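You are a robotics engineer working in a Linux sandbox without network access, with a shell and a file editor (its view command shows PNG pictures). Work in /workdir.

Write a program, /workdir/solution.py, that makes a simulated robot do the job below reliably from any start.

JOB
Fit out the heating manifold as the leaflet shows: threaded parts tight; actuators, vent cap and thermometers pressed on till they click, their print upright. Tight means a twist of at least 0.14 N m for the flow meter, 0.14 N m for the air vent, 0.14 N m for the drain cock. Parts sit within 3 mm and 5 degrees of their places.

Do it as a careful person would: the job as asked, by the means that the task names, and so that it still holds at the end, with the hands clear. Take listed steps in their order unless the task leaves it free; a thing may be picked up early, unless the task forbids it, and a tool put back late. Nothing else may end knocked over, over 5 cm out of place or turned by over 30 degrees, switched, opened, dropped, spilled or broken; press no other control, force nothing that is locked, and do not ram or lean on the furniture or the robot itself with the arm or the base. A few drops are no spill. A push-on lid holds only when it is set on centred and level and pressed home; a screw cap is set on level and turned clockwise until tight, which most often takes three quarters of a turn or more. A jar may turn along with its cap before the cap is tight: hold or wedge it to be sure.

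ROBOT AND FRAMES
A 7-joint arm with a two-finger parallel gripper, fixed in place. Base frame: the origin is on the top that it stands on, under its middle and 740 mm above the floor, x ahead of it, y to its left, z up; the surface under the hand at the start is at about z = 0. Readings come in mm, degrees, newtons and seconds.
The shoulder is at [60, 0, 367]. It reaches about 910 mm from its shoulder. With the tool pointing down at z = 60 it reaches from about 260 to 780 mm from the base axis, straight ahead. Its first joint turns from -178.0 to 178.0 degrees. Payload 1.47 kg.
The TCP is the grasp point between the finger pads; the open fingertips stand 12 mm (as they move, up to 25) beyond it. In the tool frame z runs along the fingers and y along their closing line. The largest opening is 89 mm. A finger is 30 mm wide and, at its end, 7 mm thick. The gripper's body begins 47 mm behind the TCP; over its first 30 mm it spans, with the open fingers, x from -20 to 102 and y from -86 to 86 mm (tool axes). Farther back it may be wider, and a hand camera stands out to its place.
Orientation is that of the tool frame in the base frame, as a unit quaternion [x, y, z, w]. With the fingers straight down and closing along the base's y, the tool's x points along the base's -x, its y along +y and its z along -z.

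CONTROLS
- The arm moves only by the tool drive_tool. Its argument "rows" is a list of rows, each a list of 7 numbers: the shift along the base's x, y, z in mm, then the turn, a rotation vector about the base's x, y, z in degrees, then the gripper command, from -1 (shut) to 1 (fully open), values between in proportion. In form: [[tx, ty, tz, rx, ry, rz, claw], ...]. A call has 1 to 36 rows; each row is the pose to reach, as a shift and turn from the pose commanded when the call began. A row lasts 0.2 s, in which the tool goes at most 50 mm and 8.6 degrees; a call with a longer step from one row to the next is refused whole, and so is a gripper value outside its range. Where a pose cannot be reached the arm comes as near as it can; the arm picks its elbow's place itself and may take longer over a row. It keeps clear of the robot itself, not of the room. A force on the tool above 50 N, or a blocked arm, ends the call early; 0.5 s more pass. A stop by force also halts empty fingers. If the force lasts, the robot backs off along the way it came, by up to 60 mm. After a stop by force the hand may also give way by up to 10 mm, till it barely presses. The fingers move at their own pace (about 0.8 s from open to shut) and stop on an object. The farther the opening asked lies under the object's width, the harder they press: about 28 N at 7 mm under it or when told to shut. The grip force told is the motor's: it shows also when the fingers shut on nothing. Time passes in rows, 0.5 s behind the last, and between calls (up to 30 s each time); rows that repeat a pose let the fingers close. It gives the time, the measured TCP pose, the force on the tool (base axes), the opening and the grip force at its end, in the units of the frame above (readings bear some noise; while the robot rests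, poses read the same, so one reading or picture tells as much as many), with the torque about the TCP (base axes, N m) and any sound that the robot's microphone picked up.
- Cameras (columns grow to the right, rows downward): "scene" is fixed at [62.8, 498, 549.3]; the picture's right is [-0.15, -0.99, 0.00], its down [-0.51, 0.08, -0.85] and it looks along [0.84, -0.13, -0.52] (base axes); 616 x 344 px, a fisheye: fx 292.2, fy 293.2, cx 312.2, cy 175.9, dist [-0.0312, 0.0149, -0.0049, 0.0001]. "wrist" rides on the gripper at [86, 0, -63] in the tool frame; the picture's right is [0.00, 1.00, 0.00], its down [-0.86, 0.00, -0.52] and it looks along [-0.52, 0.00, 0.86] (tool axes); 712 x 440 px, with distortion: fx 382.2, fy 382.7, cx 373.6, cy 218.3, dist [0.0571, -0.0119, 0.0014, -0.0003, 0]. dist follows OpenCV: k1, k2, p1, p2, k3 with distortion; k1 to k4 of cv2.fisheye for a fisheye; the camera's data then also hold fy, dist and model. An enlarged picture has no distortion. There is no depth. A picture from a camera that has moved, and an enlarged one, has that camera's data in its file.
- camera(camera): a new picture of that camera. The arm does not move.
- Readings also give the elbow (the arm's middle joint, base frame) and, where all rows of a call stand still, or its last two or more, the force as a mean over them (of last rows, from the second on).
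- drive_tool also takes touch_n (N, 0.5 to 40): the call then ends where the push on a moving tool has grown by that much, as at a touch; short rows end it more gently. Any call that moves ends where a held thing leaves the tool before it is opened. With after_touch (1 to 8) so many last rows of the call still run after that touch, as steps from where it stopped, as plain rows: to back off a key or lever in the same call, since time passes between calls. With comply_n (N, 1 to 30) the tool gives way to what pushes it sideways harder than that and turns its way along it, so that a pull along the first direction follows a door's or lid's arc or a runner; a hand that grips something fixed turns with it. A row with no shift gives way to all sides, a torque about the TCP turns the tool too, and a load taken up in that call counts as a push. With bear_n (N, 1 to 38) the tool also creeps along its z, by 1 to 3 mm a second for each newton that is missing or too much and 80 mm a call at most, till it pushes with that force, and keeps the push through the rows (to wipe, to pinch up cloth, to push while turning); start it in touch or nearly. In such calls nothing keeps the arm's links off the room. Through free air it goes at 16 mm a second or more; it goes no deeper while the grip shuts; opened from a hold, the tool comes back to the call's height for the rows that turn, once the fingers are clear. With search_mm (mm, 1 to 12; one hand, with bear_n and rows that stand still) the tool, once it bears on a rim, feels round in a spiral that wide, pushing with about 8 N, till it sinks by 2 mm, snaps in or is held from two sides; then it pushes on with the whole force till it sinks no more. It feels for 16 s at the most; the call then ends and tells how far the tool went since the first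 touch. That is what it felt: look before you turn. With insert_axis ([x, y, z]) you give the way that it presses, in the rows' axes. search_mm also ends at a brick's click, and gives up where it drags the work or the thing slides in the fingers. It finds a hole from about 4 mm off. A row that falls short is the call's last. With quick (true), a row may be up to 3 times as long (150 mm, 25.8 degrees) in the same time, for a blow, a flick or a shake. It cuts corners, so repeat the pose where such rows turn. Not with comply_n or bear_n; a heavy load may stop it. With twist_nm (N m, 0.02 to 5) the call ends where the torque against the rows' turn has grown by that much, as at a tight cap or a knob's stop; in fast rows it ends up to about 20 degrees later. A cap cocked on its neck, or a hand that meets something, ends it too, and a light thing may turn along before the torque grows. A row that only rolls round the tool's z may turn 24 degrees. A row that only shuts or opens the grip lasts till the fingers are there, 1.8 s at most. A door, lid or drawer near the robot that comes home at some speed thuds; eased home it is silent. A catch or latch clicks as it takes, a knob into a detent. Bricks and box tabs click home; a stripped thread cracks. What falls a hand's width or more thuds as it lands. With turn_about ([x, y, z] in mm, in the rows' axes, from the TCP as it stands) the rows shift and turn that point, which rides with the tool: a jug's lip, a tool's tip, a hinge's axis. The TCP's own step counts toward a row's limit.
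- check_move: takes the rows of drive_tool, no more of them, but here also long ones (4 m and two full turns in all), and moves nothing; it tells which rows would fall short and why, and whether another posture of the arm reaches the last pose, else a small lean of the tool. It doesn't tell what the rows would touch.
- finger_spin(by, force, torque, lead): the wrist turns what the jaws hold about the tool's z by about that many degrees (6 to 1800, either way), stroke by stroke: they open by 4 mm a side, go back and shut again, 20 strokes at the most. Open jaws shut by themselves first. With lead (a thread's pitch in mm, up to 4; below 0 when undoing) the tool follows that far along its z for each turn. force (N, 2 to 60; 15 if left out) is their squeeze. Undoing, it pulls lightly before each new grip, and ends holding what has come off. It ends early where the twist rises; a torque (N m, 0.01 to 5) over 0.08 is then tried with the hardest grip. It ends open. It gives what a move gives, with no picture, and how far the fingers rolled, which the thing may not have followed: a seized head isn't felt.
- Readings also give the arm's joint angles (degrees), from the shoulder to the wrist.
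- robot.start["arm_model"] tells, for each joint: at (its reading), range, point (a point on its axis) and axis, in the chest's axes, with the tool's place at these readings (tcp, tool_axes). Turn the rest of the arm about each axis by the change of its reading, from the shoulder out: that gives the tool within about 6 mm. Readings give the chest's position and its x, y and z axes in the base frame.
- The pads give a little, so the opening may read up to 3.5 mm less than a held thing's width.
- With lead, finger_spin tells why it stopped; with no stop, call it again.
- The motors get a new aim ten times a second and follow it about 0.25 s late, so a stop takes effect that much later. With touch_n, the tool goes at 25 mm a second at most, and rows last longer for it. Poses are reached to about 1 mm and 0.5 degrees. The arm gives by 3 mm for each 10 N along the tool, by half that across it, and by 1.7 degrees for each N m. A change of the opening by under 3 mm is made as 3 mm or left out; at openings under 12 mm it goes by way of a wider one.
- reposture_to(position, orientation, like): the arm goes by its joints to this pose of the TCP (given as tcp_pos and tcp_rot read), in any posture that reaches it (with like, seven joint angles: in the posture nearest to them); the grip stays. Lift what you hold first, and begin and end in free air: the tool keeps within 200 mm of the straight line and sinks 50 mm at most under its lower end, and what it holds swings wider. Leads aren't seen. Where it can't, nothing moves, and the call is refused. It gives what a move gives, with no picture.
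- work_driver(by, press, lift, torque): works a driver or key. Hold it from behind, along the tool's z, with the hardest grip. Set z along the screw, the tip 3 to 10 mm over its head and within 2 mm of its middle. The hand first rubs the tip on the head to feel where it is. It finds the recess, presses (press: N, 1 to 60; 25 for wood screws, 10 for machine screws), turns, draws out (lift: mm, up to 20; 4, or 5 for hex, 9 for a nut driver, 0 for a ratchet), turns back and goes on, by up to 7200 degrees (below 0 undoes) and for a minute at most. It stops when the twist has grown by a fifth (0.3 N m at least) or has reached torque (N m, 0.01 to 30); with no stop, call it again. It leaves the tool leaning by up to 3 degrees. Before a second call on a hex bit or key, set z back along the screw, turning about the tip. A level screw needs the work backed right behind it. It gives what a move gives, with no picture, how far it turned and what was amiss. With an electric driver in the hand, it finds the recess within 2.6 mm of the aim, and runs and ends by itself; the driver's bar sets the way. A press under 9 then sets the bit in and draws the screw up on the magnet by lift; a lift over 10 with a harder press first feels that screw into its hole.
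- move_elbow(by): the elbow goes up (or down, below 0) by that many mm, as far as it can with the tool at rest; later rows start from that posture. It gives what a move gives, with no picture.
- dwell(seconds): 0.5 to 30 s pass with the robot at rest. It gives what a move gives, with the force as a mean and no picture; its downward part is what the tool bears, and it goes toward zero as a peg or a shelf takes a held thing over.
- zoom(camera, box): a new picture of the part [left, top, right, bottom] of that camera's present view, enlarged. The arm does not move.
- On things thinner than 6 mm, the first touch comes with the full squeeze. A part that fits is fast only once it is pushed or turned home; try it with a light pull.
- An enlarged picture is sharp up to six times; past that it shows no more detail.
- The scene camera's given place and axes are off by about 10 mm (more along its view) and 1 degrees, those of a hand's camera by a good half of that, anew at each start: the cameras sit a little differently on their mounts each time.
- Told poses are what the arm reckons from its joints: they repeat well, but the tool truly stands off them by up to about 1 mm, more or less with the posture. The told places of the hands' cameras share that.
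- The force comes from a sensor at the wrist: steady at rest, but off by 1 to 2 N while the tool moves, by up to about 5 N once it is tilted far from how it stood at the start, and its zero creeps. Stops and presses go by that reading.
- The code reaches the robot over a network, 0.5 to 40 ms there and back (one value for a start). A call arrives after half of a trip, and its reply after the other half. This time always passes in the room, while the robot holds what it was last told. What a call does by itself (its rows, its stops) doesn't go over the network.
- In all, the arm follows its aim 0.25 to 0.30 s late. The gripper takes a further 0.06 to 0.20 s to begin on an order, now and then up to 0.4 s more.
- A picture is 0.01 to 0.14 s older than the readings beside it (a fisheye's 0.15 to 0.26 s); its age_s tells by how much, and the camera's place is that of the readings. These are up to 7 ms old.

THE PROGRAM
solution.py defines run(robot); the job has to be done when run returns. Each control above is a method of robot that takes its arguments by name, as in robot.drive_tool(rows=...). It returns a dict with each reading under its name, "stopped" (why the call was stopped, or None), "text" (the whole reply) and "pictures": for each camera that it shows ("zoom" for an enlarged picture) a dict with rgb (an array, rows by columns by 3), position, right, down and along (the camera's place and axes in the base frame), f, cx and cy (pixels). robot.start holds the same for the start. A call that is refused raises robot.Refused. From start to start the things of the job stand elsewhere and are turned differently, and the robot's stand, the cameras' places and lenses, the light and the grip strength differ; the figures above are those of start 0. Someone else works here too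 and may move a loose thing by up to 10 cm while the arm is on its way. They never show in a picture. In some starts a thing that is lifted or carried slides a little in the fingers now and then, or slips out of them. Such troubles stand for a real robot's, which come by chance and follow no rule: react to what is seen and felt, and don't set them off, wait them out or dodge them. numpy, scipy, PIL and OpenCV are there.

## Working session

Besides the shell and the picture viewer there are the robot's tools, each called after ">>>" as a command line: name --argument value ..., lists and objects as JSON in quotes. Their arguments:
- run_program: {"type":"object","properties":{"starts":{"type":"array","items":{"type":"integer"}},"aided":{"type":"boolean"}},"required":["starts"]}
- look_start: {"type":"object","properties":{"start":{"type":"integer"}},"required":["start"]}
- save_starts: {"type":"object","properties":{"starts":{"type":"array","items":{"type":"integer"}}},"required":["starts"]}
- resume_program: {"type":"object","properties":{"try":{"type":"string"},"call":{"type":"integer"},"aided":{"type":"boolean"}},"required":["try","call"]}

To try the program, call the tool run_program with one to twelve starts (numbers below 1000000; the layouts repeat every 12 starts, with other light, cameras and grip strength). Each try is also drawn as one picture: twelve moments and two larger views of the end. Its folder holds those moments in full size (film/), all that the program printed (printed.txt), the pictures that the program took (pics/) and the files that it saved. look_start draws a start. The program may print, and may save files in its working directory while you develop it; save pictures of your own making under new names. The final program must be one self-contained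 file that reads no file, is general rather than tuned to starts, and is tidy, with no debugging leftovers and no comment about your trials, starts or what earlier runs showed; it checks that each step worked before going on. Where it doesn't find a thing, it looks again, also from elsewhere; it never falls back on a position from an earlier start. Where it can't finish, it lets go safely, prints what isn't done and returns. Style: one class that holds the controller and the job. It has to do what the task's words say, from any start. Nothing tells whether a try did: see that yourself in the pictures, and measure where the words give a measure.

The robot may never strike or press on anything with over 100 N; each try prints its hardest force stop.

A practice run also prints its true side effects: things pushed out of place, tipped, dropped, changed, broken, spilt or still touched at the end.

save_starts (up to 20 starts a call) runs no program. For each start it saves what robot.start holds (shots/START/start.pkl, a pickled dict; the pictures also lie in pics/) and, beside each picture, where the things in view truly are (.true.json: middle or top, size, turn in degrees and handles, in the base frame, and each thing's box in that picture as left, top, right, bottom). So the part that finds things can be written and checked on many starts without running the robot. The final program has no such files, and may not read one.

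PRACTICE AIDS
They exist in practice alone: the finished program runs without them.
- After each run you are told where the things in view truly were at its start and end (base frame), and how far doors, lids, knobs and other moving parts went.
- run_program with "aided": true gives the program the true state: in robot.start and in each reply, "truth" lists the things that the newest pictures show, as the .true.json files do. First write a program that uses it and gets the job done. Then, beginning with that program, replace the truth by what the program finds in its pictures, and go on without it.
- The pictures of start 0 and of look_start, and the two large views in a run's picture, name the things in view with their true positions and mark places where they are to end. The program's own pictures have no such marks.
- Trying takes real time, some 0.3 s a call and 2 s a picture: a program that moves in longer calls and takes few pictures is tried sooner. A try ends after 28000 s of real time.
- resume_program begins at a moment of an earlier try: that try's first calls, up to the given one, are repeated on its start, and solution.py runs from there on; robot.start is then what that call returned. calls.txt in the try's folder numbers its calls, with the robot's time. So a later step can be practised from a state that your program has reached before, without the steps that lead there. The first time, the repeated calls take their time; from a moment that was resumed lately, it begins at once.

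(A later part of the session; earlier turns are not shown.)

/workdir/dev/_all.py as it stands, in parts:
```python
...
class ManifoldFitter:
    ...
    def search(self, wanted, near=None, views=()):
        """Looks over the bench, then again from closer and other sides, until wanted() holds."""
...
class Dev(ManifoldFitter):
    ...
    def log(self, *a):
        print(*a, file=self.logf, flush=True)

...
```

```bash
cd /workdir && ./tr 029_start3 14 260 | head -120; cat runs/029_start3/printed.txt | head -20; ls runs/029_start3 | grep -v "^s[0-9]" | head -60
```

```text
40 t=79 drive {n: 1 [0 0 0 0 0 0 0.6]} p [-10.8 531.7 23.2] F [-0.3 0.2 -0.4] w 70.8
41 t=80 drive {n: 4 [6.4 2.9 49.5 0 0 0 0.6]} p [ -4. 533.7 72.3] F [-0.4 0.2 0.1] w 70.8
CHECK 41 flow meter 1
TAKE flow meter [-14.7 529.7 10.5] [ 1.4 -9.8 -1. ] lean 65 0 cost 21
42 t=85 drive {n: 1 [0 0 0 0 0 0 -0.4]} p [ -4.3 534.1 72.3] F [-0.1 0.2 0] w 26.8
43 t=86 repos {} p [-17.8 513.2 122.5] F [-0.4 -0.2 -0.1] w 26.8
44 t=88 repos {} p [ -5.6 467. 90.5] F [-0.6 -1 -0.2] w 26.8
 TRUE {centre: [-15 531 11] yaw: -82 tilt: 96 foot_top_z: [-5 26]}
 SEEN (array([-15. 529.1 10.5]) np.float64(0.71))
46 t=89 drive {n: 1 [-1.7 6.9 -11.8 -0.1 0.1 -0.4 -0.4]} p [ -7.2 474.2 78.7] F [-0.7 -0.6 0.4] w 26.8
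47 t=92 drive {touch_n: 5 n: 12 [-4.1 28.3 -48 -0.1 0.1 0.3 -0.4]} p [-11.4 502.6 30.9] F [-0.4 -1.1 0.2] w 26.8
48 t=93 drive {n: 1 [0 0 0 0 0 0 -1]} p [-11.7 502.6 30.9] F [-0.6 -1.2 0.1] w 14.8
49 t=94 drive {n: 1 [0 0 2 0 0 0 -1]} p [-11.8 502.6 32.8] F [-0.7 -1.1 -0.1] w 14.8
50 t=95 drive {n: 5 [0 0 70 0 0 0 -1]} p [-12. 502.2 83.1] F [-0.8 -1.2 -0.1] w 0.0 stopped in row 4: the held thing left the tool; the commanded pose is now the measured one stopped in row 4: the held thing left the tool; the commanded pose is now the measure
TROUBLE the flow meter slipped out of the fingers
--
69 t=124 drive {n: 1 [0 0 2.1 0 0 0 -1]} p [325. 59.4 124.6] F [0.1 1.2 1.9] w 14.8
70 t=125 drive {touch_n: 4 n: 5 [3.9 -2.2 0 0 0 0 -1]} p [329.6 57.1 125.3] F [0 1.4 1.3] w 14.8
71 t=128 drive {touch_n: 4 n: 10 [-8.5 4.5 -0.7 0 0 0 -1]} p [320.9 61.4 125.1] F [0.3 1 1] w 14.8 stopped in row 10: touch; stopped in row 10: touch;
72 t=129 drive {n: 1 [4.1 -2 -0.5 0 0 0 -1]} p [324.7 60. 124.6] F [-0.8 2.4 3.4] w 14.8
73 t=146 drive {bear_n: 8 search_mm: 5 n: 4 [0 0 0 0 0 0 -1]} p [325. 54. 122.2] F [2.2 0.3 6.6] w 14.8 the tool went since the first touch: [0.3 -6.2 -2.1]
74 t=146 drive {n: 1 [0 0 1.5 0 0 0 -1]} p [323.6 55.2 122.5] F [1.4 1 1.6] w 14.8
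75 t=147 drive {n: 1 [0 0 -2 0 0 0 -1]} p [323.7 55.5 122.4] F [0.6 1 7] w 14.8
76 t=148 drive {n: 1 [-0.1 0 -0.5 0 0 0 -1]} p [323.7 55.5 122.4] F [0.4 0.9 7] w 14.8
77 t=148 drive {n: 1 [-0.1 0 -0.5 0 0 0 -1]} p [323.7 55.5 122.4] F [0.9 1.9 10.6] w 14.8
78 t=149 drive {n: 1 [0.2 0 3.2 0 0 0 -1]} p [323.1 54.5 122.6] F [0.9 0.8 1.5] w 14.8
79 t=151 drive {touch_n: 4 n: 5 [4 -2 0 0 0 0 -1]} p [327.2 52.6 122.5] F [0.4 1 0.3] w 14.8
80 t=153 drive {touch_n: 4 n: 10 [-8.1 3.9 0.1 0 0 0 -1]} p [319.7 56.3 122.7] F [0.2 0.9 0] w 14.8
81 t=154 drive {n: 1 [3.4 -1.8 -0.1 0 0 0 -1]} p [323.1 55. 122.6] F [0.1 1 0] w 14.8
82 t=156 drive {touch_n: 6 n: 8 [0 0 23 0 0 0 -1]} p [323. 54.2 145.8] F [0.2 1.1 -0.1] w 14.8
TROUBLE the flow meter did not go in
--
400 t=846 drive {turn_about: [-0.03040860871226414 -0.08894042564428872 -65.1] n: 1 [0 0 0 0 0 -1 -1]} p [217.5 -20.1 129.1] F [-0.5 0.4 0.3] w 28.8
401 t=847 drive {turn_about: [-0.03040860871226414 -0.08894042564428872 -65.1] n: 1 [0 0 0 0 0 -1 -1]} p [217.5 -20. 129.1] F [-0.7 0.7 0.2] w 28.8
402 t=847 drive {turn_about: [-0.03040860871226414 -0.18894042564429014 -65.1] n: 1 [0 0 0 0 0 -1 -1]} p [217.5 -20. 129.1] F [-0.4 0.6 0.1] w 28.8
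403 t=848 drive {turn_about: [-0.03040860871226414 -0.18894042564429014 -65.1] n: 1 [0 0 0 0 0 -1 -1]} p [217.5 -20. 129.1] F [-0.4 0.7 0.3] w 28.8
404 t=849 drive {turn_about: [-0.03040860871226414 -0.18894042564429014 -65.1] n: 1 [0 0 0 0 0 -1 -1]} p [217.5 -20. 129.1] F [-0.3 0.7 0.3] w 28.8
405 t=850 drive {turn_about: [-0.03040860871226414 -0.18894042564429014 -65.1] n: 1 [0 0 0 0 0 -1 -1]} p [217.5 -20.1 129.1] F [0 0.5 0.5] w 28.8
406 t=850 drive {turn_about: [-0.03040860871226414 -0.08894042564428872 -65.1] n: 1 [0 0 0 0 0 -1 -1]} p [217.5 -20. 129.1] F [0 0.9 0.4] w 28.8
407 t=851 drive {turn_about: [-0.03040860871226414 -0.18894042564429014 -65.1] n: 1 [0 0 0 0 0 -1 -1]} p [217.5 -20. 129.1] F [0.1 0.4 0.4] w 28.8
408 t=852 drive {turn_about: [-0.03040860871226414 -0.18894042564429014 -65.1] n: 1 [0 0 0 0 0 -1 -1]} p [217.5 -20. 129.1] F [-0.1 0.8 0.8] w 28.8
409 t=852 drive {turn_about: [-0.03040860871226414 -0.18894042564429014 -65.1] n: 1 [0 0 0 0 0 -1 -1]} p [217.7 -19.8 129.1] F [1.4 1.4 0.1] w 28.8
410 t=853 drive {turn_about: [-0.23040860871225277 -0.38894042564428943 -65.1] n: 1 [0 0 0 0 0 -1 -1]} p [217.7 -19.8 129.1] F [2.3 5.1 0.4] w 28.8
411 t=854 drive {turn_about: [-0.23040860871225277 -0.38894042564428943 -65.1] n: 1 [0 0 0 0 0 0.5 -1]} p [217.7 -19.9 129.1] F [3.1 4 0] w 28.8
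412 t=856 drive {n: 1 [0 0 0 0 0 0 -0.1]} p [217.7 -19.8 129.1] F [-0.1 0.8 0] w 40.4
413 t=857 drive {n: 4 [0 0 50 0 0 0 -0.1]} p [217.4 -19.8 179.1] F [-0.7 0.6 -0.1] w 40.4
TROUBLE the drain cock is not tight
--
431 t=880 drive {turn_about: [-0.3304086087122755 -0.6889404256442901 -64.55863986500214] n: 1 [0 0 0 0 0 -1 -1]} p [217.7 -19.5 128.5] F [0.9 3.7 0.9] w 28.8
432 t=880 drive {turn_about: [-0.23040860871225277 -0.6889404256442901 -64.55863986500214] n: 1 [0 0 0 0 0 -1 -1]} p [217.7 -19.6 128.5] F [2.1 3.5 -0.3] w 28.8
433 t=881 drive {turn_about: [-0.23040860871225277 -0.5889404256442887 -64.55863986500214] n: 1 [0 0 0 0 0 -1 -1]} p [217.7 -19.5 128.4] F [1.1 3.7 0.6] w 28.8
434 t=882 drive {turn_about: [-0.23040860871225277 -0.6889404256442901 -64.45863986500214] n: 1 [0 0 0 0 0 -1 -1]} p [217.6 -19.5 128.4] F [1.1 4.3 -0.3] w 28.8
435 t=882 drive {turn_about: [-0.13040860871225846 -0.6889404256442901 -64.45863986500214] n: 1 [0 0 0 0 0 -1 -1]} p [217.6 -19.6 128.4] F [1.5 4.8 0.3] w 28.8
436 t=883 drive {turn_about: [-0.13040860871225846 -0.5889404256442887 -64.45863986500214] n: 1 [0 0 0 0 0 -1 -1]} p [217.6 -19.6 128.4] F [3.2 4.6 0.1] w 28.8
437 t=884 drive {turn_about: [-0.13040860871225846 -0.5889404256442887 -64.45863986500214] n: 1 [0 0 0 0 0 -1 -1]} p [217.8 -19.5 128.4] F [-2.9 0.6 3.6] w 28.8
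438 t=885 drive {turn_about: [-0.3304086087122755 -0.6889404256442901 -64.45863986500214] n: 1 [0 0 0 0 0 -1 -1]} p [217.7 -19.6 128.4] F [1.1 4.8 0.6] w 28.8
439 t=885 drive {turn_about: [-0.23040860871225277 -0.5889404256442887 -64.45863986500214] n: 1 [0 0 0 0 0 -1 -1]} p [217.7 -19.6 128.4] F [1.3 5.1 1] w 28.8
440 t=886 drive {turn_about: [-0.23040860871225277 -0.5889404256442887 -64.45863986500214] n: 1 [0 0 0 0 0 -1 -1]} p [217.7 -19.4 128.4] F [-1.2 0.9 0.8] w 28.8
441 t=887 drive {turn_about: [-0.23040860871225277 -0.7889404256442916 -64.45863986500214] n: 1 [0 0 0 0 0 -1 -1]} p [217.7 -19.5 128.4] F [-0.9 1.5 0.6] w 28.8
442 t=888 drive {turn_about: [-0.23040860871225277 -0.6889404256442901 -64.45863986500214] n: 1 [0 0 0 0 0 0.5 -1]} p [217.7 -19.5 128.4] F [-1 1 0] w 28.8
443 t=889 drive {n: 1 [0 0 0 0 0 0 -0.1]} p [217.7 -19.5 128.3] F [-0.5 0.8 0] w 40.8
444 t=890 drive {n: 4 [0 0 50 0 0 0 -0.1]} p [217.1 -19.6 178.5] F [-0.7 0.9 -0.3] w 40.8
TROUBLE the drain cock is not tight
--
463 t=914 drive {turn_about: [-0.4304086087122698 -0.28894042564429157 -65.05863986500214] n: 1 [0 0 0 0 0 -1 -1]} p [217.9 -19.9 129.1] F [2.6 -1 0.3] w 28.4
464 t=914 drive {turn_about: [-0.4304086087122698 -0.28894042564429157 -65.05863986500214] n: 1 [0 0 0 0 0 -1 -1]} p [217.9 -19.9 129.1] F [2.6 -1.4 0.2] w 28.4
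465 t=915 drive {turn_about: [-0.4304086087122698 -0.28894042564429157 -65.05863986500214] n: 1 [0 0 0 0 0 -1 -1]} p [217.8 -19.8 129.1] F [2.6 -1.7 -0.2] w 28.4
466 t=916 drive {turn_about: [-0.3304086087122755 -0.38894042564428943 -65.05863986500214] n: 1 [0 0 0 0 0 -1 -1]} p [217.8 -19.8 129.1] F [2.7 -1.3 -0.1] w 28.4
467 t=917 drive {turn_about: [-0.3304086087122755 -0.38894042564428943 -65.05863986500214] n: 1 [0 0 0 0 0 -1 -1]} p [217.9 -19.9 129.1] F [1.5 -1.4 0.2] w 28.4
468 t=917 drive {turn_about: [-0.4304086087122698 -0.28894042564429157 -65.05863986500214] n: 1 [0 0 0 0 0 -1 -1]} p [217.8 -19.9 129.1] F [2 -1.5 0.2] w 28.4
469 t=918 drive {turn_about: [-0.3304086087122755 -0.28894042564429157 -65.05863986500214] n: 1 [0 0 0 0 0 -1 -1]} p [217.8 -19.9 129.1] F [2.4 -1.9 0.4] w 28.4
470 t=919 drive {turn_about: [-0.3304086087122755 -0.28894042564429157 -65.05863986500214] n: 1 [0 0 0 0 0 -1 -1]} p [217.8 -19.9 129.1] F [2.9 -1.9 0.1] w 28.4
471 t=920 drive {turn_about: [-0.3304086087122755 -0.28894042564429157 -65.05863986500214] n: 1 [0 0 0 0 0 -1 -1]} p [217.8 -19.8 129.1] F [3 -1.4 0.3] w 28.4
472 t=920 drive {turn_about: [-0.3304086087122755 -0.38894042564428943 -65.05863986500214] n: 1 [0 0 0 0 0 -1 -1]} p [217.7 -19.9 129. ] F [2 -1.1 -0.2] w 28.4
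473 t=921 drive {turn_about: [-0.23040860871225277 -0.28894042564429157 -64.95863986500214] n: 1 [0 0 0 0 0 -1 -1]} p [217.7 -19.9 129. ] F [1.6 -1.6 -0.2] w 28.4
474 t=922 drive {turn_about: [-0.23040860871225277 -0.28894042564429157 -64.95863986500214] n: 1 [0 0 0 0 0 0.5 -1]} p [217.9 -19.9 129. ] F [-1.6 0.1 2.7] w 28.4
475 t=923 drive {n: 1 [0 0 0 0 0 0 -0.1]} p [217.9 -19.9 129. ] F [-0.8 0.5 0] w 40.4
476 t=924 drive {n: 4 [0 0 50 0 0 0 -0.1]} p [217.3 -20. 179.5] F [-0.3 0.4 0.1] w 40.4
TROUBLE the drain cock is not tight
--
495 t=948 drive {turn_about: [-0.23040860871225277 -0.38894042564428943 -65.25863986500212] n: 1 [0 0 0 0 0 -1 -1]} p [217.7 -19.8 129.2] F [2.9 5 0.1] w 28.8
496 t=949 drive {turn_about: [-0.23040860871225277 -0.38894042564428943 -65.25863986500212] n: 1 [0 0 0 0 0 -1 -1]} p [217.7 -19.8 129.2] F [3.2 4 -0.2] w 28.8
497 t=950 drive {turn_about: [-0.23040860871225277 -0.38894042564428943 -65.25863986500212] n: 1 [0 0 0 0 0 -1 -1]} p [217.7 -19.8 129.1] F [3.1 4.2 -0.1] w 28.8
498 t=951 drive {turn_about: [-0.23040860871225277 -0.38894042564428943 -65.15863986500213] n: 1 [0 0 0 0 0 -1 -1]} p [217.7 -19.8 129.1] F [3.1 4.5 0] w 28.8
499 t=951 drive {turn_about: [-0.23040860871225277 -0.38894042564428943 -65.15863986500213] n: 1 [0 0 0 0 0 -1 -1]} p [217.7 -19.8 129.1] F [2.5 4.8 0.2] w 28.8
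500 t=952 drive {turn_about: [-0.23040860871225277 -0.38894042564428943 -65.15863986500213] n: 1 [0 0 0 0 0 -1 -1]} p [217.7 -19.8 129.1] F [2.5 3.9 0.6] w 28.8
501 t=953 drive {turn_about: [-0.23040860871225277 -0.38894042564428943 -65.15863986500213] n: 1 [0 0 0 0 0 -1 -1]} p [217.7 -19.9 129.1] F [3.2 4.2 -0.1] w 28.8
502 t=954 drive {turn_about: [-0.23040860871225277 -0.28894042564429157 -65.15863986500213] n: 1 [0 0 0 0 0 -1 -1]} p [217.7 -19.9 129.1] F [3.3 3.7 0.1] w 28.8
503 t=954 drive {turn_about: [-0.23040860871225277 -0.28894042564429157 -65.15863986500213] n: 1 [0 0 0 0 0 -1 -1]} p [217.7 -20. 129.1] F [3.6 4.3 -0.2] w 28.8
504 t=955 drive {turn_about: [-0.23040860871225277 -0.18894042564429014 -65.15863986500213] n: 1 [0 0 0 0 0 -1 -1]} p [217.7 -20. 129.1] F [3.5 5.3 0.1] w 28.8
505 t=956 drive {turn_about: [-0.23040860871225277 -0.18894042564429014 -65.15863986500213] n: 1 [0 0 0 0 0 -1 -1]} p [217.8 -19.9 129.1] F [-0.9 0.6 3.4] w 28.8
506 t=956 drive {turn_about: [-0.3304086087122755 -0.28894042564429157 -65.15863986500213] n: 1 [0 0 0 0 0 0.5 -1]} p [217.7 -19.9 129.1] F [2.7 3.5 0.5] w 28.8
507 t=958 drive {n: 1 [0 0 0 0 0 0 -0.1]} p [217.7 -19.9 129. ] F [-0.3 0.5 0.7] w 40.8
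508 t=959 drive {n: 4 [0 0 50 0 0 0 -0.1]} p [217.5 -19.8 180.1] F [-0.4 0.6 0] w 40.8
TROUBLE the drain cock is not tight
--
527 t=983 drive {turn_about: [-0.3304086087122755 -0.5889404256442887 -64.95863986500214] n: 1 [0 0 0 0 0 -1 -1]} p [217.8 -19.6 128.6] F [1.8 -1.1 0.2] w 28.8
528 t=984 drive {turn_about: [-0.3304086087122755 -0.5889404256442887 -64.95863986500214] n: 1 [0 0 0 0 0 -1 -1]} p [217.8 -19.6 128.6] F [1.8 -0.9 0.1] w 28.8
529 t=984 drive {turn_about: [-0.3304086087122755 -0.5889404256442887 -64.95863986500214] n: 1 [0 0 0 0 0 -1 -1]} p [217.9 -19.6 128.6] F [-1.1 0 2.5] w 28.8
530 t=985 drive {turn_about: [-0.4304086087122698 -0.5889404256442887 -64.95863986500214] n: 1 [0 0 0 0 0 -1 -1]} p [217.9 -19.7 128.6] F [-0.6 0.3 0.6] w 28.8
531 t=986 drive {turn_about: [-0.4304086087122698 -0.48894042564429085 -64.95863986500214] n: 1 [0 0 0 0 0 -1 -1]} p [217.9 -19.7 128.6] F [1.8 2.6 -0.1] w 28.8
532 t=986 drive {turn_about: [-0.4304086087122698 -0.48894042564429085 -64.95863986500214] n: 1 [0 0 0 0 0 -1 -1]} p [217.8 -19.8 128.6] F [2.3 4.1 0.1] w 28.8
533 t=987 drive {turn_about: [-0.3304086087122755 -0.38894042564428943 -64.95863986500214] n: 1 [0 0 0 0 0 -1 -1]} p [217.8 -19.8 128.6] F [2.2 4.8 0.5] w 28.8
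534 t=988 drive {turn_about: [-0.3304086087122755 -0.38894042564428943 -64.95863986500214] n: 1 [0 0 0 0 0 -1 -1]} p [217.8 -19.5 128.6] F [0.9 -1.6 0.5] w 28.8
535 t=989 drive {turn_about: [-0.3304086087122755 -0.6889404256442901 -64.95863986500214] n: 1 [0 0 0 0 0 -1 -1]} p [217.9 -19.6 128.5] F [-0.5 -1.2 2.2] w 28.8
536 t=990 drive {turn_about: [-0.4304086087122698 -0.5889404256442887 -64.85863986500215] n: 1 [0 0 0 0 0 -1 -1]} p [217.9 -19.7 128.5] F [-0.9 -0.2 1.1] w 28.8
537 t=990 drive {turn_about: [-0.4304086087122698 -0.48894042564429085 -64.85863986500215] n: 1 [0 0 0 0 0 -1 -1]} p [217.9 -19.7 128.5] F [-0.4 0.4 0.4] w 28.8
538 t=991 drive {turn_about: [-0.4304086087122698 -0.48894042564429085 -64.85863986500215] n: 1 [0 0 0 0 0 0.5 -1]} p [217.9 -19.7 128.5] F [-0.5 0.4 0.6] w 28.8
539 t=992 drive {n: 1 [0 0 0 0 0 0 -0.1]} p [217.9 -19.7 128.5] F [-0.1 0.2 0.4] w 40.4
540 t=993 drive {n: 4 [0 0 50 0 0 0 -0.1]} p [217.3 -19.2 178.8] F [0.3 0.3 0] w 40.4
TROUBLE the drain cock is not tight
--
559 t=1017 drive {turn_about: [-0.5304086087122641 0.21105957435570843 -64.95863986500217] n: 1 [0 0 0 0 0 -1 -1]} p [218. -20.4 128.8] F [0.5 0.4 0.4] w 28.8
560 t=1018 drive {turn_about: [-0.5304086087122641 0.21105957435570843 -64.95863986500217] n: 1 [0 0 0 0 0 -1 -1]} p [218. -20.4 128.8] F [0.7 -0.1 0.4] w 28.8
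561 t=1018 drive {turn_about: [-0.5304086087122641 0.21105957435570843 -64.95863986500217] n: 1 [0 0 0 0 0 -1 -1]} p [218. -20.4 128.8] F [0.2 0.3 0.3] w 28.8
562 t=1019 drive {turn_about: [-0.5304086087122641 0.21105957435570843 -64.95863986500217] n: 1 [0 0 0 0 0 -1 -1]} p [218. -20.4 128.8] F [0.1 -0.1 -0.1] w 28.8
563 t=1020 drive {turn_about: [-0.5304086087122641 0.21105957435570843 -64.95863986500217] n: 1 [0 0 0 0 0 -1 -1]} p [218. -20.4 128.8] F [-0.2 0.4 -0.4] w 28.8
564 t=1021 drive {turn_about: [-0.5304086087122641 0.21105957435570843 -64.95863986500217] n: 1 [0 0 0 0 0 -1 -1]} p [217.9 -20.5 128.8] F [-0.2 0.4 0] w 28.8
565 t=1021 drive {turn_about: [-0.4304086087122698 0.31105957435570986 -64.95863986500217] n: 1 [0 0 0 0 0 -1 -1]} p [217.9 -20.5 128.8] F [-0.6 0.1 0.4] w 28.8
566 t=1022 drive {turn_about: [-0.4304086087122698 0.31105957435570986 -64.95863986500217] n: 1 [0 0 0 0 0 -1 -1]} p [217.9 -20.5 128.8] F [-0.5 0 0.4] w 28.8
trouble: the flow meter slipped out of the fingers
trouble: the flow meter did not go in
trouble: the drain cock is not tight
trouble: the drain cock is not tight
trouble: the drain cock is not tight
trouble: the drain cock is not tight
trouble: the drain cock is not tight
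trouble: the drain cock is not tight
trouble: the drain cock is not tight
trouble: the drain cock is not tight
trouble: the fingers did not get round the vent cap
trouble: the vent cap is not where it was
trouble: the valve insert stands too high
trouble: the valve insert stands too high
trouble: the valve insert did not go home
trouble: the valve insert did not go home
trouble: the valve insert did not go home
trouble: the valve insert stands too high
trouble: the valve insert stands too high
trouble: the valve insert did not go home
calls.txt
ck1066.pkl
ck1185.pkl
ck1192.pkl
ck1198.pkl
ck1291.pkl
ck1329.pkl
ck150.pkl
ck206.pkl
ck23.pkl
ck276.pkl
ck305.pkl
ck334.pkl
ck361.pkl
ck41.pkl
ck414.pkl
ck445.pkl
ck477.pkl
ck509.pkl
ck53.pkl
ck541.pkl
ck573.pkl
ck605.pkl
ck637.pkl
ck709.pkl
ck721.pkl
ck725.pkl
ck755.pkl
ck834.pkl
ck846.pkl
ck92.pkl
ck925.pkl
film
film.png
log.txt
pics
printed.txt
solution.pyTraceback (most recent call last):
  File "<stdin>", line 12, in <module>
BrokenPipeError: [Errno 32] Broken pipe
```

```bash
cd /workdir && ./lg 029_start3 800 870 | cut -c1-190 | sed 's/turn_about: \[[^]]*\]//' | head -90
```

```text
800 t=1391 drive {n: 1 [-0.1 0 -2 0 0 0 -1]} p [216.3 39.6 118.6] F [-0.8 0.5 0.4] w 22.0 stops so far: 1
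801 t=1392 drive {n: 1 [0 0 -2 0 0 0 -1]} p [216.3 39.6 118.6] F [-0.9 0.3 0.6] w 22.0 stops so far: 1
802 t=1392 drive {n: 1 [0 0 -2 0 0 0 -1]} p [216.3 39.6 118.6] F [-1 0.4 0.5] w 22.0 stops so far: 1
803 t=1393 drive {n: 1 [0 0 -2 0 0 0 -1]} p [216.3 39.6 118.6] F [-1.1 0.4 0.5] w 22.0 stops so far: 1
804 t=1394 drive {n: 1 [-0.1 0 -2 0 0 0 -1]} p [216.3 39.6 118.6] F [-1.1 0.1 0.4] w 22.0 stops so far: 1
805 t=1395 drive {n: 1 [-0.1 0 -2 0 0 0 -1]} p [216.3 39.6 118.6] F [-0.8 0.4 0.6] w 22.0 stops so far: 1
806 t=1396 drive {n: 1 [1.2 -1 0 0 0 0 -1]} p [216.3 39.6 118.6] F [-1.2 0.4 0.3] w 22.0 stops so far: 1
807 t=1398 drive {touch_n: 4 n: 5 [-4.3 1.2 0 0 0 0 -1]} p [213.4 41.3 118.7] F [-0.9 0.6 0.1] w 22.0 stopped in row 5: the arm was blocked (arm near the robots body); the commanded pose is 
808 t=1400 drive {touch_n: 4 n: 8 [7.2 -2.9 -0.1 0 0 0 -1]} p [219.7 39. 118.8] F [-0.7 0.1 0] w 22.0 stops so far: 2
809 t=1401 drive {n: 1 [-3.4 0.6 -0.2 0 0 0 -1]} p [219.7 39.1 118.8] F [-1 0.1 0] w 22.0 out of reach approached as far as the arm can: row 1 (row 1: the arm would meet the robots body; sho
810 t=1414 drive {bear_n: 8 search_mm: 5 n: 4 [0 0 0 0 0 0 -1]} p [219.7 39. 118.8] F [-1.1 0.1 0.2] w 22.0 out of reach approached as far as the arm can: row 1 2 3 4 (row 1: the arm would m
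811 t=1415 drive {n: 1 [0 0 1.5 0 0 0 -1]} p [224.5 40.3 122.1] F [-1.2 -0.4 0.5] w 22.0 stops so far: 2
812 t=1416 drive {n: 1 [0 0 -2 0 0 0 -1]} p [228.4 43.1 120.6] F [-1.5 0.5 0.2] w 22.0 stops so far: 2
813 t=1416 drive {n: 1 [0 0.1 -2 0 0 0 -1]} p [233. 42.6 117.4] F [-1.7 -0.1 -0.1] w 22.0 stops so far: 2
814 t=1417 drive {n: 1 [0 0 -2 0 0 0 -1]} p [228. 41.1 117.5] F [-1 0.7 0.1] w 22.0 stopped in row 1: the arm was blocked (arm near the robots body); the commanded pose is now the measured o
815 t=1419 drive {touch_n: 4 n: 5 [-4.3 1.2 0 0 0 0 -1]} p [229. 42.3 117.4] F [-1.2 0.8 0.1] w 22.0 out of reach approached as far as the arm can: row 5 (row 5: the arm would meet the robot
816 t=1420 drive {touch_n: 4 n: 5 [3.3 -2.4 0.1 0 0 0 -1]} p [231.4 39.7 117.7] F [-1.1 0.5 0.5] w 22.0 stops so far: 3
817 t=1421 drive {n: 1 [-3.4 1.4 -0.2 0 0 0 -1]} p [231.1 39.9 117.5] F [-1 0.6 0.6] w 22.0 stopped in row 1: the arm was blocked (arm near the robots body); the commanded pose is now the me
818 t=1422 drive {touch_n: 6 n: 10 [0 0 29 0 0 0 -1]} p [230.6 39.7 118. ] F [-0.9 0.6 0.3] w 22.0 stopped in row 3: the arm was blocked (arm near the robots body); the commanded pose is now
819 t=1423 drive {n: 1 [0 0 0 0 0 0 -0.3]} p [230.8 39.7 117.9] F [-0.9 0.6 0.9] w 31.6 stops so far: 5
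820 t=1425 drive {n: 4 [0 0 50 0 0 0 -0.3]} p [231. 39.7 168.3] F [-1.1 0.8 0.6] w 31.6 stops so far: 5
821 t=1426 drive {n: 1 [0 0 0 0 0 0 -0.8]} p [231. 39.9 168.2] F [-1.2 0.9 0.6] w 7.2 stops so far: 5
821 reposture_to {} REFUSED it found no way there; nothing moved [-108.6 17.4 132.7 159.6 156.3 -33.9 -29.8] [-97.4 24.7 127.4 163. 146.8 -37.4 -14.8] [217. 40. 167.]
822 t=1427 repos {} p [223.1 39. 168.2] F [-1.2 0.4 0.8] w 7.2 stops so far: 5
822 reposture_to {} REFUSED it found no way there; nothing moved [-104.2 20.5 131.3 161.3 152.3 -35.4 -23. ] [-97.4 24.7 127.4 163. 146.8 -37.4 -14.8] [217. 40. 167.]
823 t=1428 repos {} p [220.4 39.4 167.2] F [-1 0.8 0.5] w 7.2 stops so far: 5
823 reposture_to {} REFUSED it found no way there; nothing moved [-99.8 23.1 129. 162.5 148.4 -36.5 -17.2] [-97.4 24.7 127.4 163. 146.8 -37.4 -14.8] [217. 40. 167.]
824 t=1428 drive {n: 1 [-2.9 0.4 -0.3 0.2 0.5 0 -0.8]} p [217.7 39.7 167. ] F [-0.8 0.5 0.6] w 7.2 stops so far: 5
825 t=1432 drive {touch_n: 3 n: 17 [-0.2 0.1 -66.1 -0.1 -0.1 0 -0.8]} p [217. 39.5 117.9] F [-1.2 0.6 1.2] w 7.2 out of reach approached as far as the arm can: row 14 (row 14: joint 5 at its
826 t=1433 drive {n: 1 [0 0 40 0 0 0 -0.8]} p [217.4 39.7 158. ] F [-1.3 0.9 0.6] w 7.2 stops so far: 5
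827 t=1434 drive {n: 1 [0 0 0 0 0 0 -0.8]} p [217.5 39.7 158. ] F [-1.3 1 0.4] w 7.2 stops so far: 5
827 reposture_to {} REFUSED it found no way there; nothing moved [-108.5 16.4 133. 161.6 157.4 -31.8 -29.8] [-97. 23.6 126.6 163.1 147. -36.1 -15.3] [217. 40. 163.]
828 t=1434 repos {} p [216.7 39.4 160.8] F [-1.2 0.5 0.4] w 7.2 stops so far: 5
828 reposture_to {} REFUSED it found no way there; nothing moved [-103.5 19.7 130.1 162.4 152.8 -33.7 -23.5] [-97. 23.6 126.6 163.1 147. -36.1 -15.3] [217. 40. 163.]
828 reposture_to {} REFUSED it found no way there; nothing moved [-103.5 19.7 130.1 162.4 152.8 -33.7 -23.5] [-100.3 21.6 128.4 162.8 149.9 -34.9 -19.4] [217. 39. 162.]
829 t=1435 drive {n: 1 [0 -0.1 1.2 -0.1 0 0 -0.8]} p [216.5 39.3 161.5] F [-1 0.5 0.9] w 7.2 stops so far: 5
829 reposture_to {} REFUSED it found no way there; nothing moved [-103.7 19.9 130.4 162.4 152.8 -33.9 -23.4] [-97. 23.6 126.6 163.1 147. -36.1 -15.3] [217. 40. 163.]
829 reposture_to {} REFUSED it found no way there; nothing moved [-103.7 19.9 130.4 162.4 152.8 -33.9 -23.4] [-100.4 21.7 128.5 162.8 149.9 -35. -19.4] [217. 39. 162.]
830 t=1436 drive {n: 1 [0.1 0.1 0.9 -0.1 0 -0.1 -0.8]} p [216.5 39.4 162.7] F [-1.1 0.8 0.8] w 7.2 stops so far: 5
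830 reposture_to {} REFUSED it found no way there; nothing moved [-103.8 20.2 130.7 162.3 152.7 -34.2 -23.3] [-97. 23.6 126.6 163.1 147. -36.1 -15.3] [217. 40. 163.]
831 t=1436 drive {n: 1 [0.9 0.4 0.2 -0.2 -0.1 0 -0.8]} p [217.7 39.7 163.9] F [-1.4 0.9 0.8] w 7.2 stops so far: 5
832 t=1439 drive {touch_n: 3 n: 16 [-0.2 0.1 -63 0.2 0.3 0 -0.8]} p [217.4 40. 127.8] F [-1.2 0.8 0.9] w 7.2 stopped in row 11: the arm was blocked (arm near the robots body); the commanded 
TROUBLE the valve insert stands too high
RECOVER
833 t=1441 dwell {seconds: 1} p [217.3 39.9 127.8] F [-1 0.4 0.7] w 7.2 stops so far: 6
834 t=1443 drive {touch_n: 20 n: 9 [-0.2 0.2 45 0 0 0 -0.8]} p [217.2 39.7 172.6] F [-1.2 0.9 0.9] w 7.2 stops so far: 6
CHECK 834 valve insert 6
835 t=1444 drive {n: 1 [0 0 0 0 0 0 -0.8]} p [217.2 39.8 172.4] F [-1.1 0.5 0.8] w 7.2 stops so far: 6
835 reposture_to {} REFUSED it found no way there; nothing moved [-108.8 21. 136. 161.8 154.6 -36.2 -24.9] [-98.4 26.2 128.7 162.8 147. -39.1 -14.9] [217. 40. 173.]
836 t=1445 repos {} p [216.7 39.4 173. ] F [-1.3 0.6 0.8] w 7.2 stops so far: 6
836 reposture_to {} REFUSED it found no way there; nothing moved [-104.8 23.2 133.4 162.4 151.5 -37.3 -20.7] [-98.4 26.2 128.7 162.8 147. -39.1 -14.9] [217. 40. 173.]
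837 t=1446 drive {n: 1 [0.5 0.3 -0.1 0.1 0.4 0 -0.8]} p [217.3 40.1 172.9] F [-1 0.2 1.1] w 7.2 stops so far: 6
838 t=1449 drive {touch_n: 3 n: 19 [0.2 -0.3 -72 -0.2 -0.1 0 -0.8]} p [218.1 39.4 118.9] F [-0.7 0.4 0.9] w 7.2 out of reach approached as far as the arm can: row 16 (row 16: joint 5 at its 
839 t=1450 drive {n: 1 [0 0 40 0 0 0 -0.8]} p [217.5 38.7 158.6] F [-0.9 0.8 0.3] w 7.2 stops so far: 6
840 t=1451 drive {n: 1 [0 0 0 0 0 0 -0.8]} p [217.5 38.9 158.5] F [-1.1 0.7 0.6] w 7.2 stops so far: 6
840 reposture_to {} REFUSED it found no way there; nothing moved [-108. 16.8 132.8 161.7 156.7 -32.1 -28.9] [-97.1 23.9 126.9 163.1 146.9 -36.4 -15.1] [218. 40. 164.]
841 t=1452 repos {} p [217.2 38.9 162.1] F [-0.9 0.5 1] w 7.2 stops so far: 6
841 reposture_to {} REFUSED it found no way there; nothing moved [-103.4 20. 130. 162.2 152.5 -34.1 -23.2] [-97.1 23.9 126.9 163.1 146.9 -36.4 -15.1] [218. 40. 164.]
841 reposture_to {} REFUSED it found no way there; nothing moved [-103.4 20. 130. 162.2 152.5 -34.1 -23.2] [-100.3 21.9 128.4 162.7 149.7 -35.3 -19.2] [217. 39. 163.]
842 t=1453 drive {n: 1 [0.2 0.3 1.1 -0.1 -0.1 0.1 -0.8]} p [217.3 38.8 162.9] F [-1 0.2 0.5] w 7.2 stops so far: 6
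842 reposture_to {} REFUSED it found no way there; nothing moved [-103.6 20.1 130.4 162.2 152.5 -34.4 -23.1] [-97.1 23.9 126.9 163.1 146.9 -36.4 -15.1] [218. 40. 164.]
843 t=1454 drive {n: 1 [0.2 1 1.1 -0.1 -0.1 -0.1 -0.8]} p [217.4 40.4 163.8] F [-0.9 0.2 0.6] w 7.2 stops so far: 6
844 t=1456 drive {touch_n: 3 n: 16 [0.1 -0.6 -62.9 0.3 0.2 0 -0.8]} p [217.2 40.6 127.4] F [-1.5 0.3 0.9] w 7.2 stopped in row 11: the arm was blocked (arm near the robots body); the command
TROUBLE the valve insert stands too high
RECOVER
845 t=1458 dwell {seconds: 1} p [217. 40.7 127.3] F [-1.3 0.3 0.7] w 7.2 stops so far: 7
846 t=1460 drive {touch_n: 20 n: 9 [0 0.2 45 0 0 0 -0.8]} p [217.6 40.6 172.7] F [-1.3 0.4 0.6] w 7.2 stops so far: 7
CHECK 846 valve insert 6
847 t=1461 drive {n: 1 [0 0 0 0 0 0 -0.8]} p [217.6 40.7 172.6] F [-1.6 0.6 0.4] w 7.2 stops so far: 7
847 reposture_to {} REFUSED it found no way there; nothing moved [-108.4 20.5 135.7 161.4 155. -36.2 -25.3] [-98.3 26.1 128.6 162.8 147. -39. -14.9] [217. 40. 173.]
848 t=1462 repos {} p [216.8 40.1 172.6] F [-1.4 0.4 1] w 7.2 stops so far: 7
848 reposture_to {} REFUSED it found no way there; nothing moved [-104.3 22.8 132.9 162.1 151.7 -37.2 -20.9] [-98.3 26.1 128.6 162.8 147. -39. -14.9] [217. 40. 173.]
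849 t=1462 drive {n: 1 [0.4 -0.5 0 0.2 0.2 0 -0.8]} p [217.9 38.9 173.7] F [-1.4 0.3 0.6] w 7.2 stops so far: 7
850 t=1466 drive {touch_n: 3 n: 19 [-0.4 0.9 -72.8 0 -0.3 0 -0.8]} p [218. 40.2 117.8] F [-1.1 0.4 0.8] w 7.2 out of reach approached as far as the arm can: row 16 (row 16: joint 5 at its en
851 t=1467 drive {n: 1 [0 0 40 0 0 0 -0.8]} p [217.6 39.7 157.4] F [-1.2 0.9 0.9] w 7.2 stops so far: 7
852 t=1468 drive {n: 1 [0 0 0 0 0 0 -0.8]} p [217.7 39.7 157.4] F [-0.9 0.8 0.9] w 7.2 stops so far: 7
852 reposture_to {} REFUSED it found no way there; nothing moved [-109. 16.1 133.8 161.7 157.4 -31.5 -29.4] [-97. 23.5 126.6 163.1 147. -36.1 -15.4] [217. 40. 163.]
853 t=1469 repos {} p [217.5 39.8 160.8] F [-1.3 0.2 0.7] w 7.2 stops so far: 7
853 reposture_to {} REFUSED it found no way there; nothing moved [-104. 19.1 130.9 162.2 153.2 -33.4 -23.7] [-97. 23.5 126.6 163.1 147. -36.1 -15.4] [217. 40. 163.]
853 reposture_to {} REFUSED it found no way there; nothing moved [-104. 19.1 130.9 162.2 153.2 -33.4 -23.7] [-100.5 21.3 128.7 162.7 150.1 -34.7 -19.5] [217. 40. 162.]
854 t=1470 drive {n: 1 [-0.1 0 1.3 0.1 0 0 -0.8]} p [217.4 39.4 162.3] F [-1.3 0.6 0.5] w 7.2 stops so far: 7
854 reposture_to {} REFUSED it found no way there; nothing moved [-104.4 19.6 131.3 162.3 153. -33.9 -23.5] [-97. 23.5 126.6 163.1 147. -36.1 -15.4] [217. 40. 163.]
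854 reposture_to {} REFUSED it found no way there; nothing moved [-104.4 19.6 131.3 162.3 153. -33.9 -23.5] [-100.7 21.6 128.9 162.7 150. -35. -19.4] [217. 39. 163.]
855 t=1470 drive {n: 1 [-0.2 -0.1 0.5 0.1 0 0 -0.8]} p [217.5 39.3 162.2] F [-1.3 0.4 0.5] w 7.2 stops so far: 7
855 reposture_to {} REFUSED it found no way there; nothing moved [-104.4 19.5 131.3 162.2 153. -33.9 -23.5] [-97. 23.5 126.6 163.1 147. -36.1 -15.4] [217. 40. 163.]
855 reposture_to {} REFUSED it found no way there; nothing moved [-104.4 19.5 131.3 162.2 153. -33.9 -23.5] [-100.7 21.5 128.9 162.7 150. -35. -19.4] [218. 39. 163.]
856 t=1471 drive {n: 1 [0 0 0.6 0 0 -0.1 -0.8]} p [217.5 39.3 163.1] F [-1.3 0.5 0.4] w 7.2 stops so far: 7
856 reposture_to {} REFUSED it found no way there; nothing moved [-104.5 19.8 131.5 162.2 153. -34.2 -23.4] [-97. 23.5 126.6 163.1 147. -36.1 -15.4] [217. 40. 163.]
856 reposture_to {} REFUSED it found no way there; nothing moved [-104.5 19.8 131.5 162.2 153. -34.2 -23.4] [-100.7 21.7 129. 162.7 150. -35.1 -19.4] [217. 39. 163.]
857 t=1472 drive {n: 1 [-0.1 0.1 0.2 0.1 0 0.1 -0.8]} p [217.5 39.3 163. ] F [-1.3 0.7 0.6] w 7.2 stops so far: 7
```

```bash
cd /workdir && cat > dev/ins.py <<'E'
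import sys,re,glob,numpy as np
np.set_printoptions(precision=1,suppress=True,linewidth=200)
RH={'flow meter':9,'drain cock':9,'air vent':9,'lock ring':12,'valve insert':15,'vent cap':8,'actuator':10,'blue thermometer':16,'red thermometer':16}
out={}
for pat in sys.argv[1:]:
  for d in sorted(glob.glob('/workdir/runs/'+pat+'*')):
    L=[l for l in open(d+'/log.txt') if not l.startswith('  ') and ' shot ' not in l]; kind=None
    def P(l): return np.array(re.search(r' p \[([^\]]*)\]',l)[1].split(),float)
    def F(l): return eval(re.search(r' F (\[[^\]]*\])',l)[1])[2]
    for i,l in enumerate(L):
        if l.startswith('CHECK'): kind=' '.join(l.split()[2:-1])
        if kind in RH and "'touch_n': 3," in l and "-1.0]}" in l and float(re.search(r' w (\S+)',l)[1])>10 and ' p [' in L[i-1]:
            last=eval(re.search(r"'last': (\[[^\]]*\])",l)[1]); rim=P(L[i-1])[2]+last[2]+3+RH[kind]
            seq=[f'{P(l)[2]-rim:.1f}/{F(l):.0f}']
            for m in L[i+1:i+14]:
                if ' p [' not in m or "'n': 1," not in m or 'touch_n' in m or '-1.0]}' not in m: break
                seq.append(f'{P(m)[2]-rim:.1f}/{F(m):.0f}')
            out.setdefault(kind.split()[-1],[]).append(d[-11:]+' '+' '.join(seq[:1]+seq[1:][-3:]))
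for k,v in out.items():
    print(k); print('\n'.join(v))
E
python3 dev/ins.py 028 029_start0 029_start1 029_start2 | awk '{printf "%s | ", $0; if (NR%3==0) print ""}' | sed 's/_start/s/g' | cut -c1-200
```

```text
meter | 028s11 -1.5/2 -1.5/7 -1.5/1 | 028s11 -3.1/2 -3.1/8 -3.1/8 -3.1/2 | 
028s11 -4.3/2 -4.4/7 -4.4/9 -4.4/4 | /028s5 -2.2/1 -2.2/6 -2.2/1 | /028s5 -3.4/1 -3.5/6 -3.4/0 | 
/029s0 -2.6/1 -2.5/7 -2.5/1 | /029s0 -4.9/1 -5.0/6 -4.9/0 | /029s0 -2.1/1 -2.1/6 -2.1/9 -1.9/1 | 
/029s1 -2.6/1 -2.6/7 -2.6/0 | /029s1 -5.1/2 -5.1/8 -4.9/1 | /029s1 -2.9/1 -2.9/7 -2.9/1 | 
/029s2 -3.9/1 -4.0/7 -3.9/-3 | /029s2 -3.4/0 -3.4/7 -3.4/1 | /029s2 -2.6/0 -2.6/6 -2.6/0 | 
ring | 028s11 -1.5/1 -4.0/8 -5.0/15 -3.2/-0 | 028s11 -2.1/1 -2.1/6 -6.3/1 -6.3/0 | 
028s11 -11.6/1 -11.6/1 | /028s5 -2.1/0 -3.4/11 -3.6/13 -4.8/1 | /028s5 -2.2/1 -3.6/11 -7.4/0 -9.6/1 | 
/029s0 -2.1/1 -2.9/10 -8.3/1 -8.3/0 | /029s0 -2.2/0 -3.9/9 -7.8/4 -7.8/1 | /029s0 -2.1/1 -2.3/10 -8.0/0 -7.8/1 | 
/029s1 -12.0/1 -12.0/0 | /029s1 -2.1/1 -5.3/11 -8.1/4 -8.1/2 | /029s1 -3.6/1 -4.1/4 -6.8/1 -6.7/1 | 
/029s2 -2.4/0 -3.7/7 -8.5/0 -8.4/0 | /029s2 -2.0/0 -2.5/8 -7.9/0 -8.1/0 | /029s2 -11.6/0 -11.5/-0 | 
vent | 028s11 -3.3/2 -3.3/9 -3.2/-2 | /028s5 -1.0/-0 -2.4/1 -2.4/8 -1.9/-1 | 
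/029s0 -3.5/1 -3.5/7 -3.5/0 | /029s1 -2.7/1 -2.7/7 -2.7/1 | /029s2 -1.9/1 -2.0/8 -1.4/-1 | 
cap | 028s11 -1.0/1 -5.2/1 -6.5/3 -6.5/0 | /028s5 -8.0/2 -8.0/2 | 
/029s0 -0.9/0 -1.6/8 -6.2/2 -6.2/2 | /029s1 -1.2/1 -6.0/3 -6.2/10 -6.0/2 | /029s2 -0.8/0 -1.8/8 -6.2/2 -6.2/2 | 
insert | 028s11 -2.3/0 -5.7/12 -5.9/13 -5.9/-9 | 028s11 -2.3/-2 -5.7/10 -5.7/14 -5.7/-6 | 
028s11 -1.8/0 -1.9/12 -1.9/15 -2.0/1 | /028s5 -1.6/1 -1.6/8 -1.6/14 -1.7/-2 | /028s5 -1.9/1 -1.9/12 -2.0/15 -2.0/1 | 
/028s5 -2.4/-1 -4.8/11 -5.2/12 -5.2/0 | /029s0 -1.8/1 -3.9/12 -4.1/14 -4.1/0 | /029s0 -2.2/1 -2.2/12 -2.3/14 -2.3/1 | 
/029s0 -2.2/1 -2.2/13 -2.3/15 -2.3/3 | /029s2 -2.6/-3 -3.7/7 -4.5/10 -4.1/-8 | /029s2 -1.6/-0 -3.2/10 -3.6/14 -3.6/0 | 
/029s2 -2.4/-2 -6.0/9 -6.2/11 -6.0/-4 | actuator | 028s11 -9.4/1 -9.3/1 | 
028s11 -9.2/2 -9.2/2 | 028s11 -9.1/3 -9.1/3 | /028s5 -8.5/2 -8.5/2 | 
/028s5 -8.7/1 -8.7/1 | /028s5 1.0/-0 -4.1/-0 -6.6/-0 -6.5/-0 | /029s0 -8.2/1 -8.2/1 | 
/029s0 -9.2/1 -9.2/1 | /029s0 -8.9/0 -9.0/0 | /029s2 -1.1/-1 -5.5/-2 -7.3/-2 -7.3/-1 | 
/029s2 -9.0/8 -8.8/-0 | /029s2 -8.9/1 -8.8/0 | thermometer | 
028s11 -3.5/2 -5.2/7 -7.3/6 -7.8/1 | 028s11 -1.9/1 -5.7/10 -8.6/6 -8.6/1 | /028s5 -2.0/1 -5.9/9 -9.0/6 -9.1/4 | 
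/028s5 -3.1/1 -5.2/9 -8.5/6 -8.6/4 | /029s0 -2.1/-1 -5.5/11 -9.4/7 -9.4/0 | /029s0 -3.9/-1 -5.5/7 -8.6/5 -8.7/3 | 
/029s2 -3.6/2 -4.9/7 -8.1/5 -8.2/4 | /029s2 -2.7/0 -5.9/10 -8.6/6 -8.8/1 | cock | 
/028s5 0.1/0 -2.4/0 -2.6/8 -1.7/0 | /029s0 -2.5/1 -2.5/8 -2.2/-0 | /029s1 -2.8/1 -2.9/8 -2.8/-1 | 
/029s2 -3.0/1 -3.1/8 -3.0/-3 | 
```

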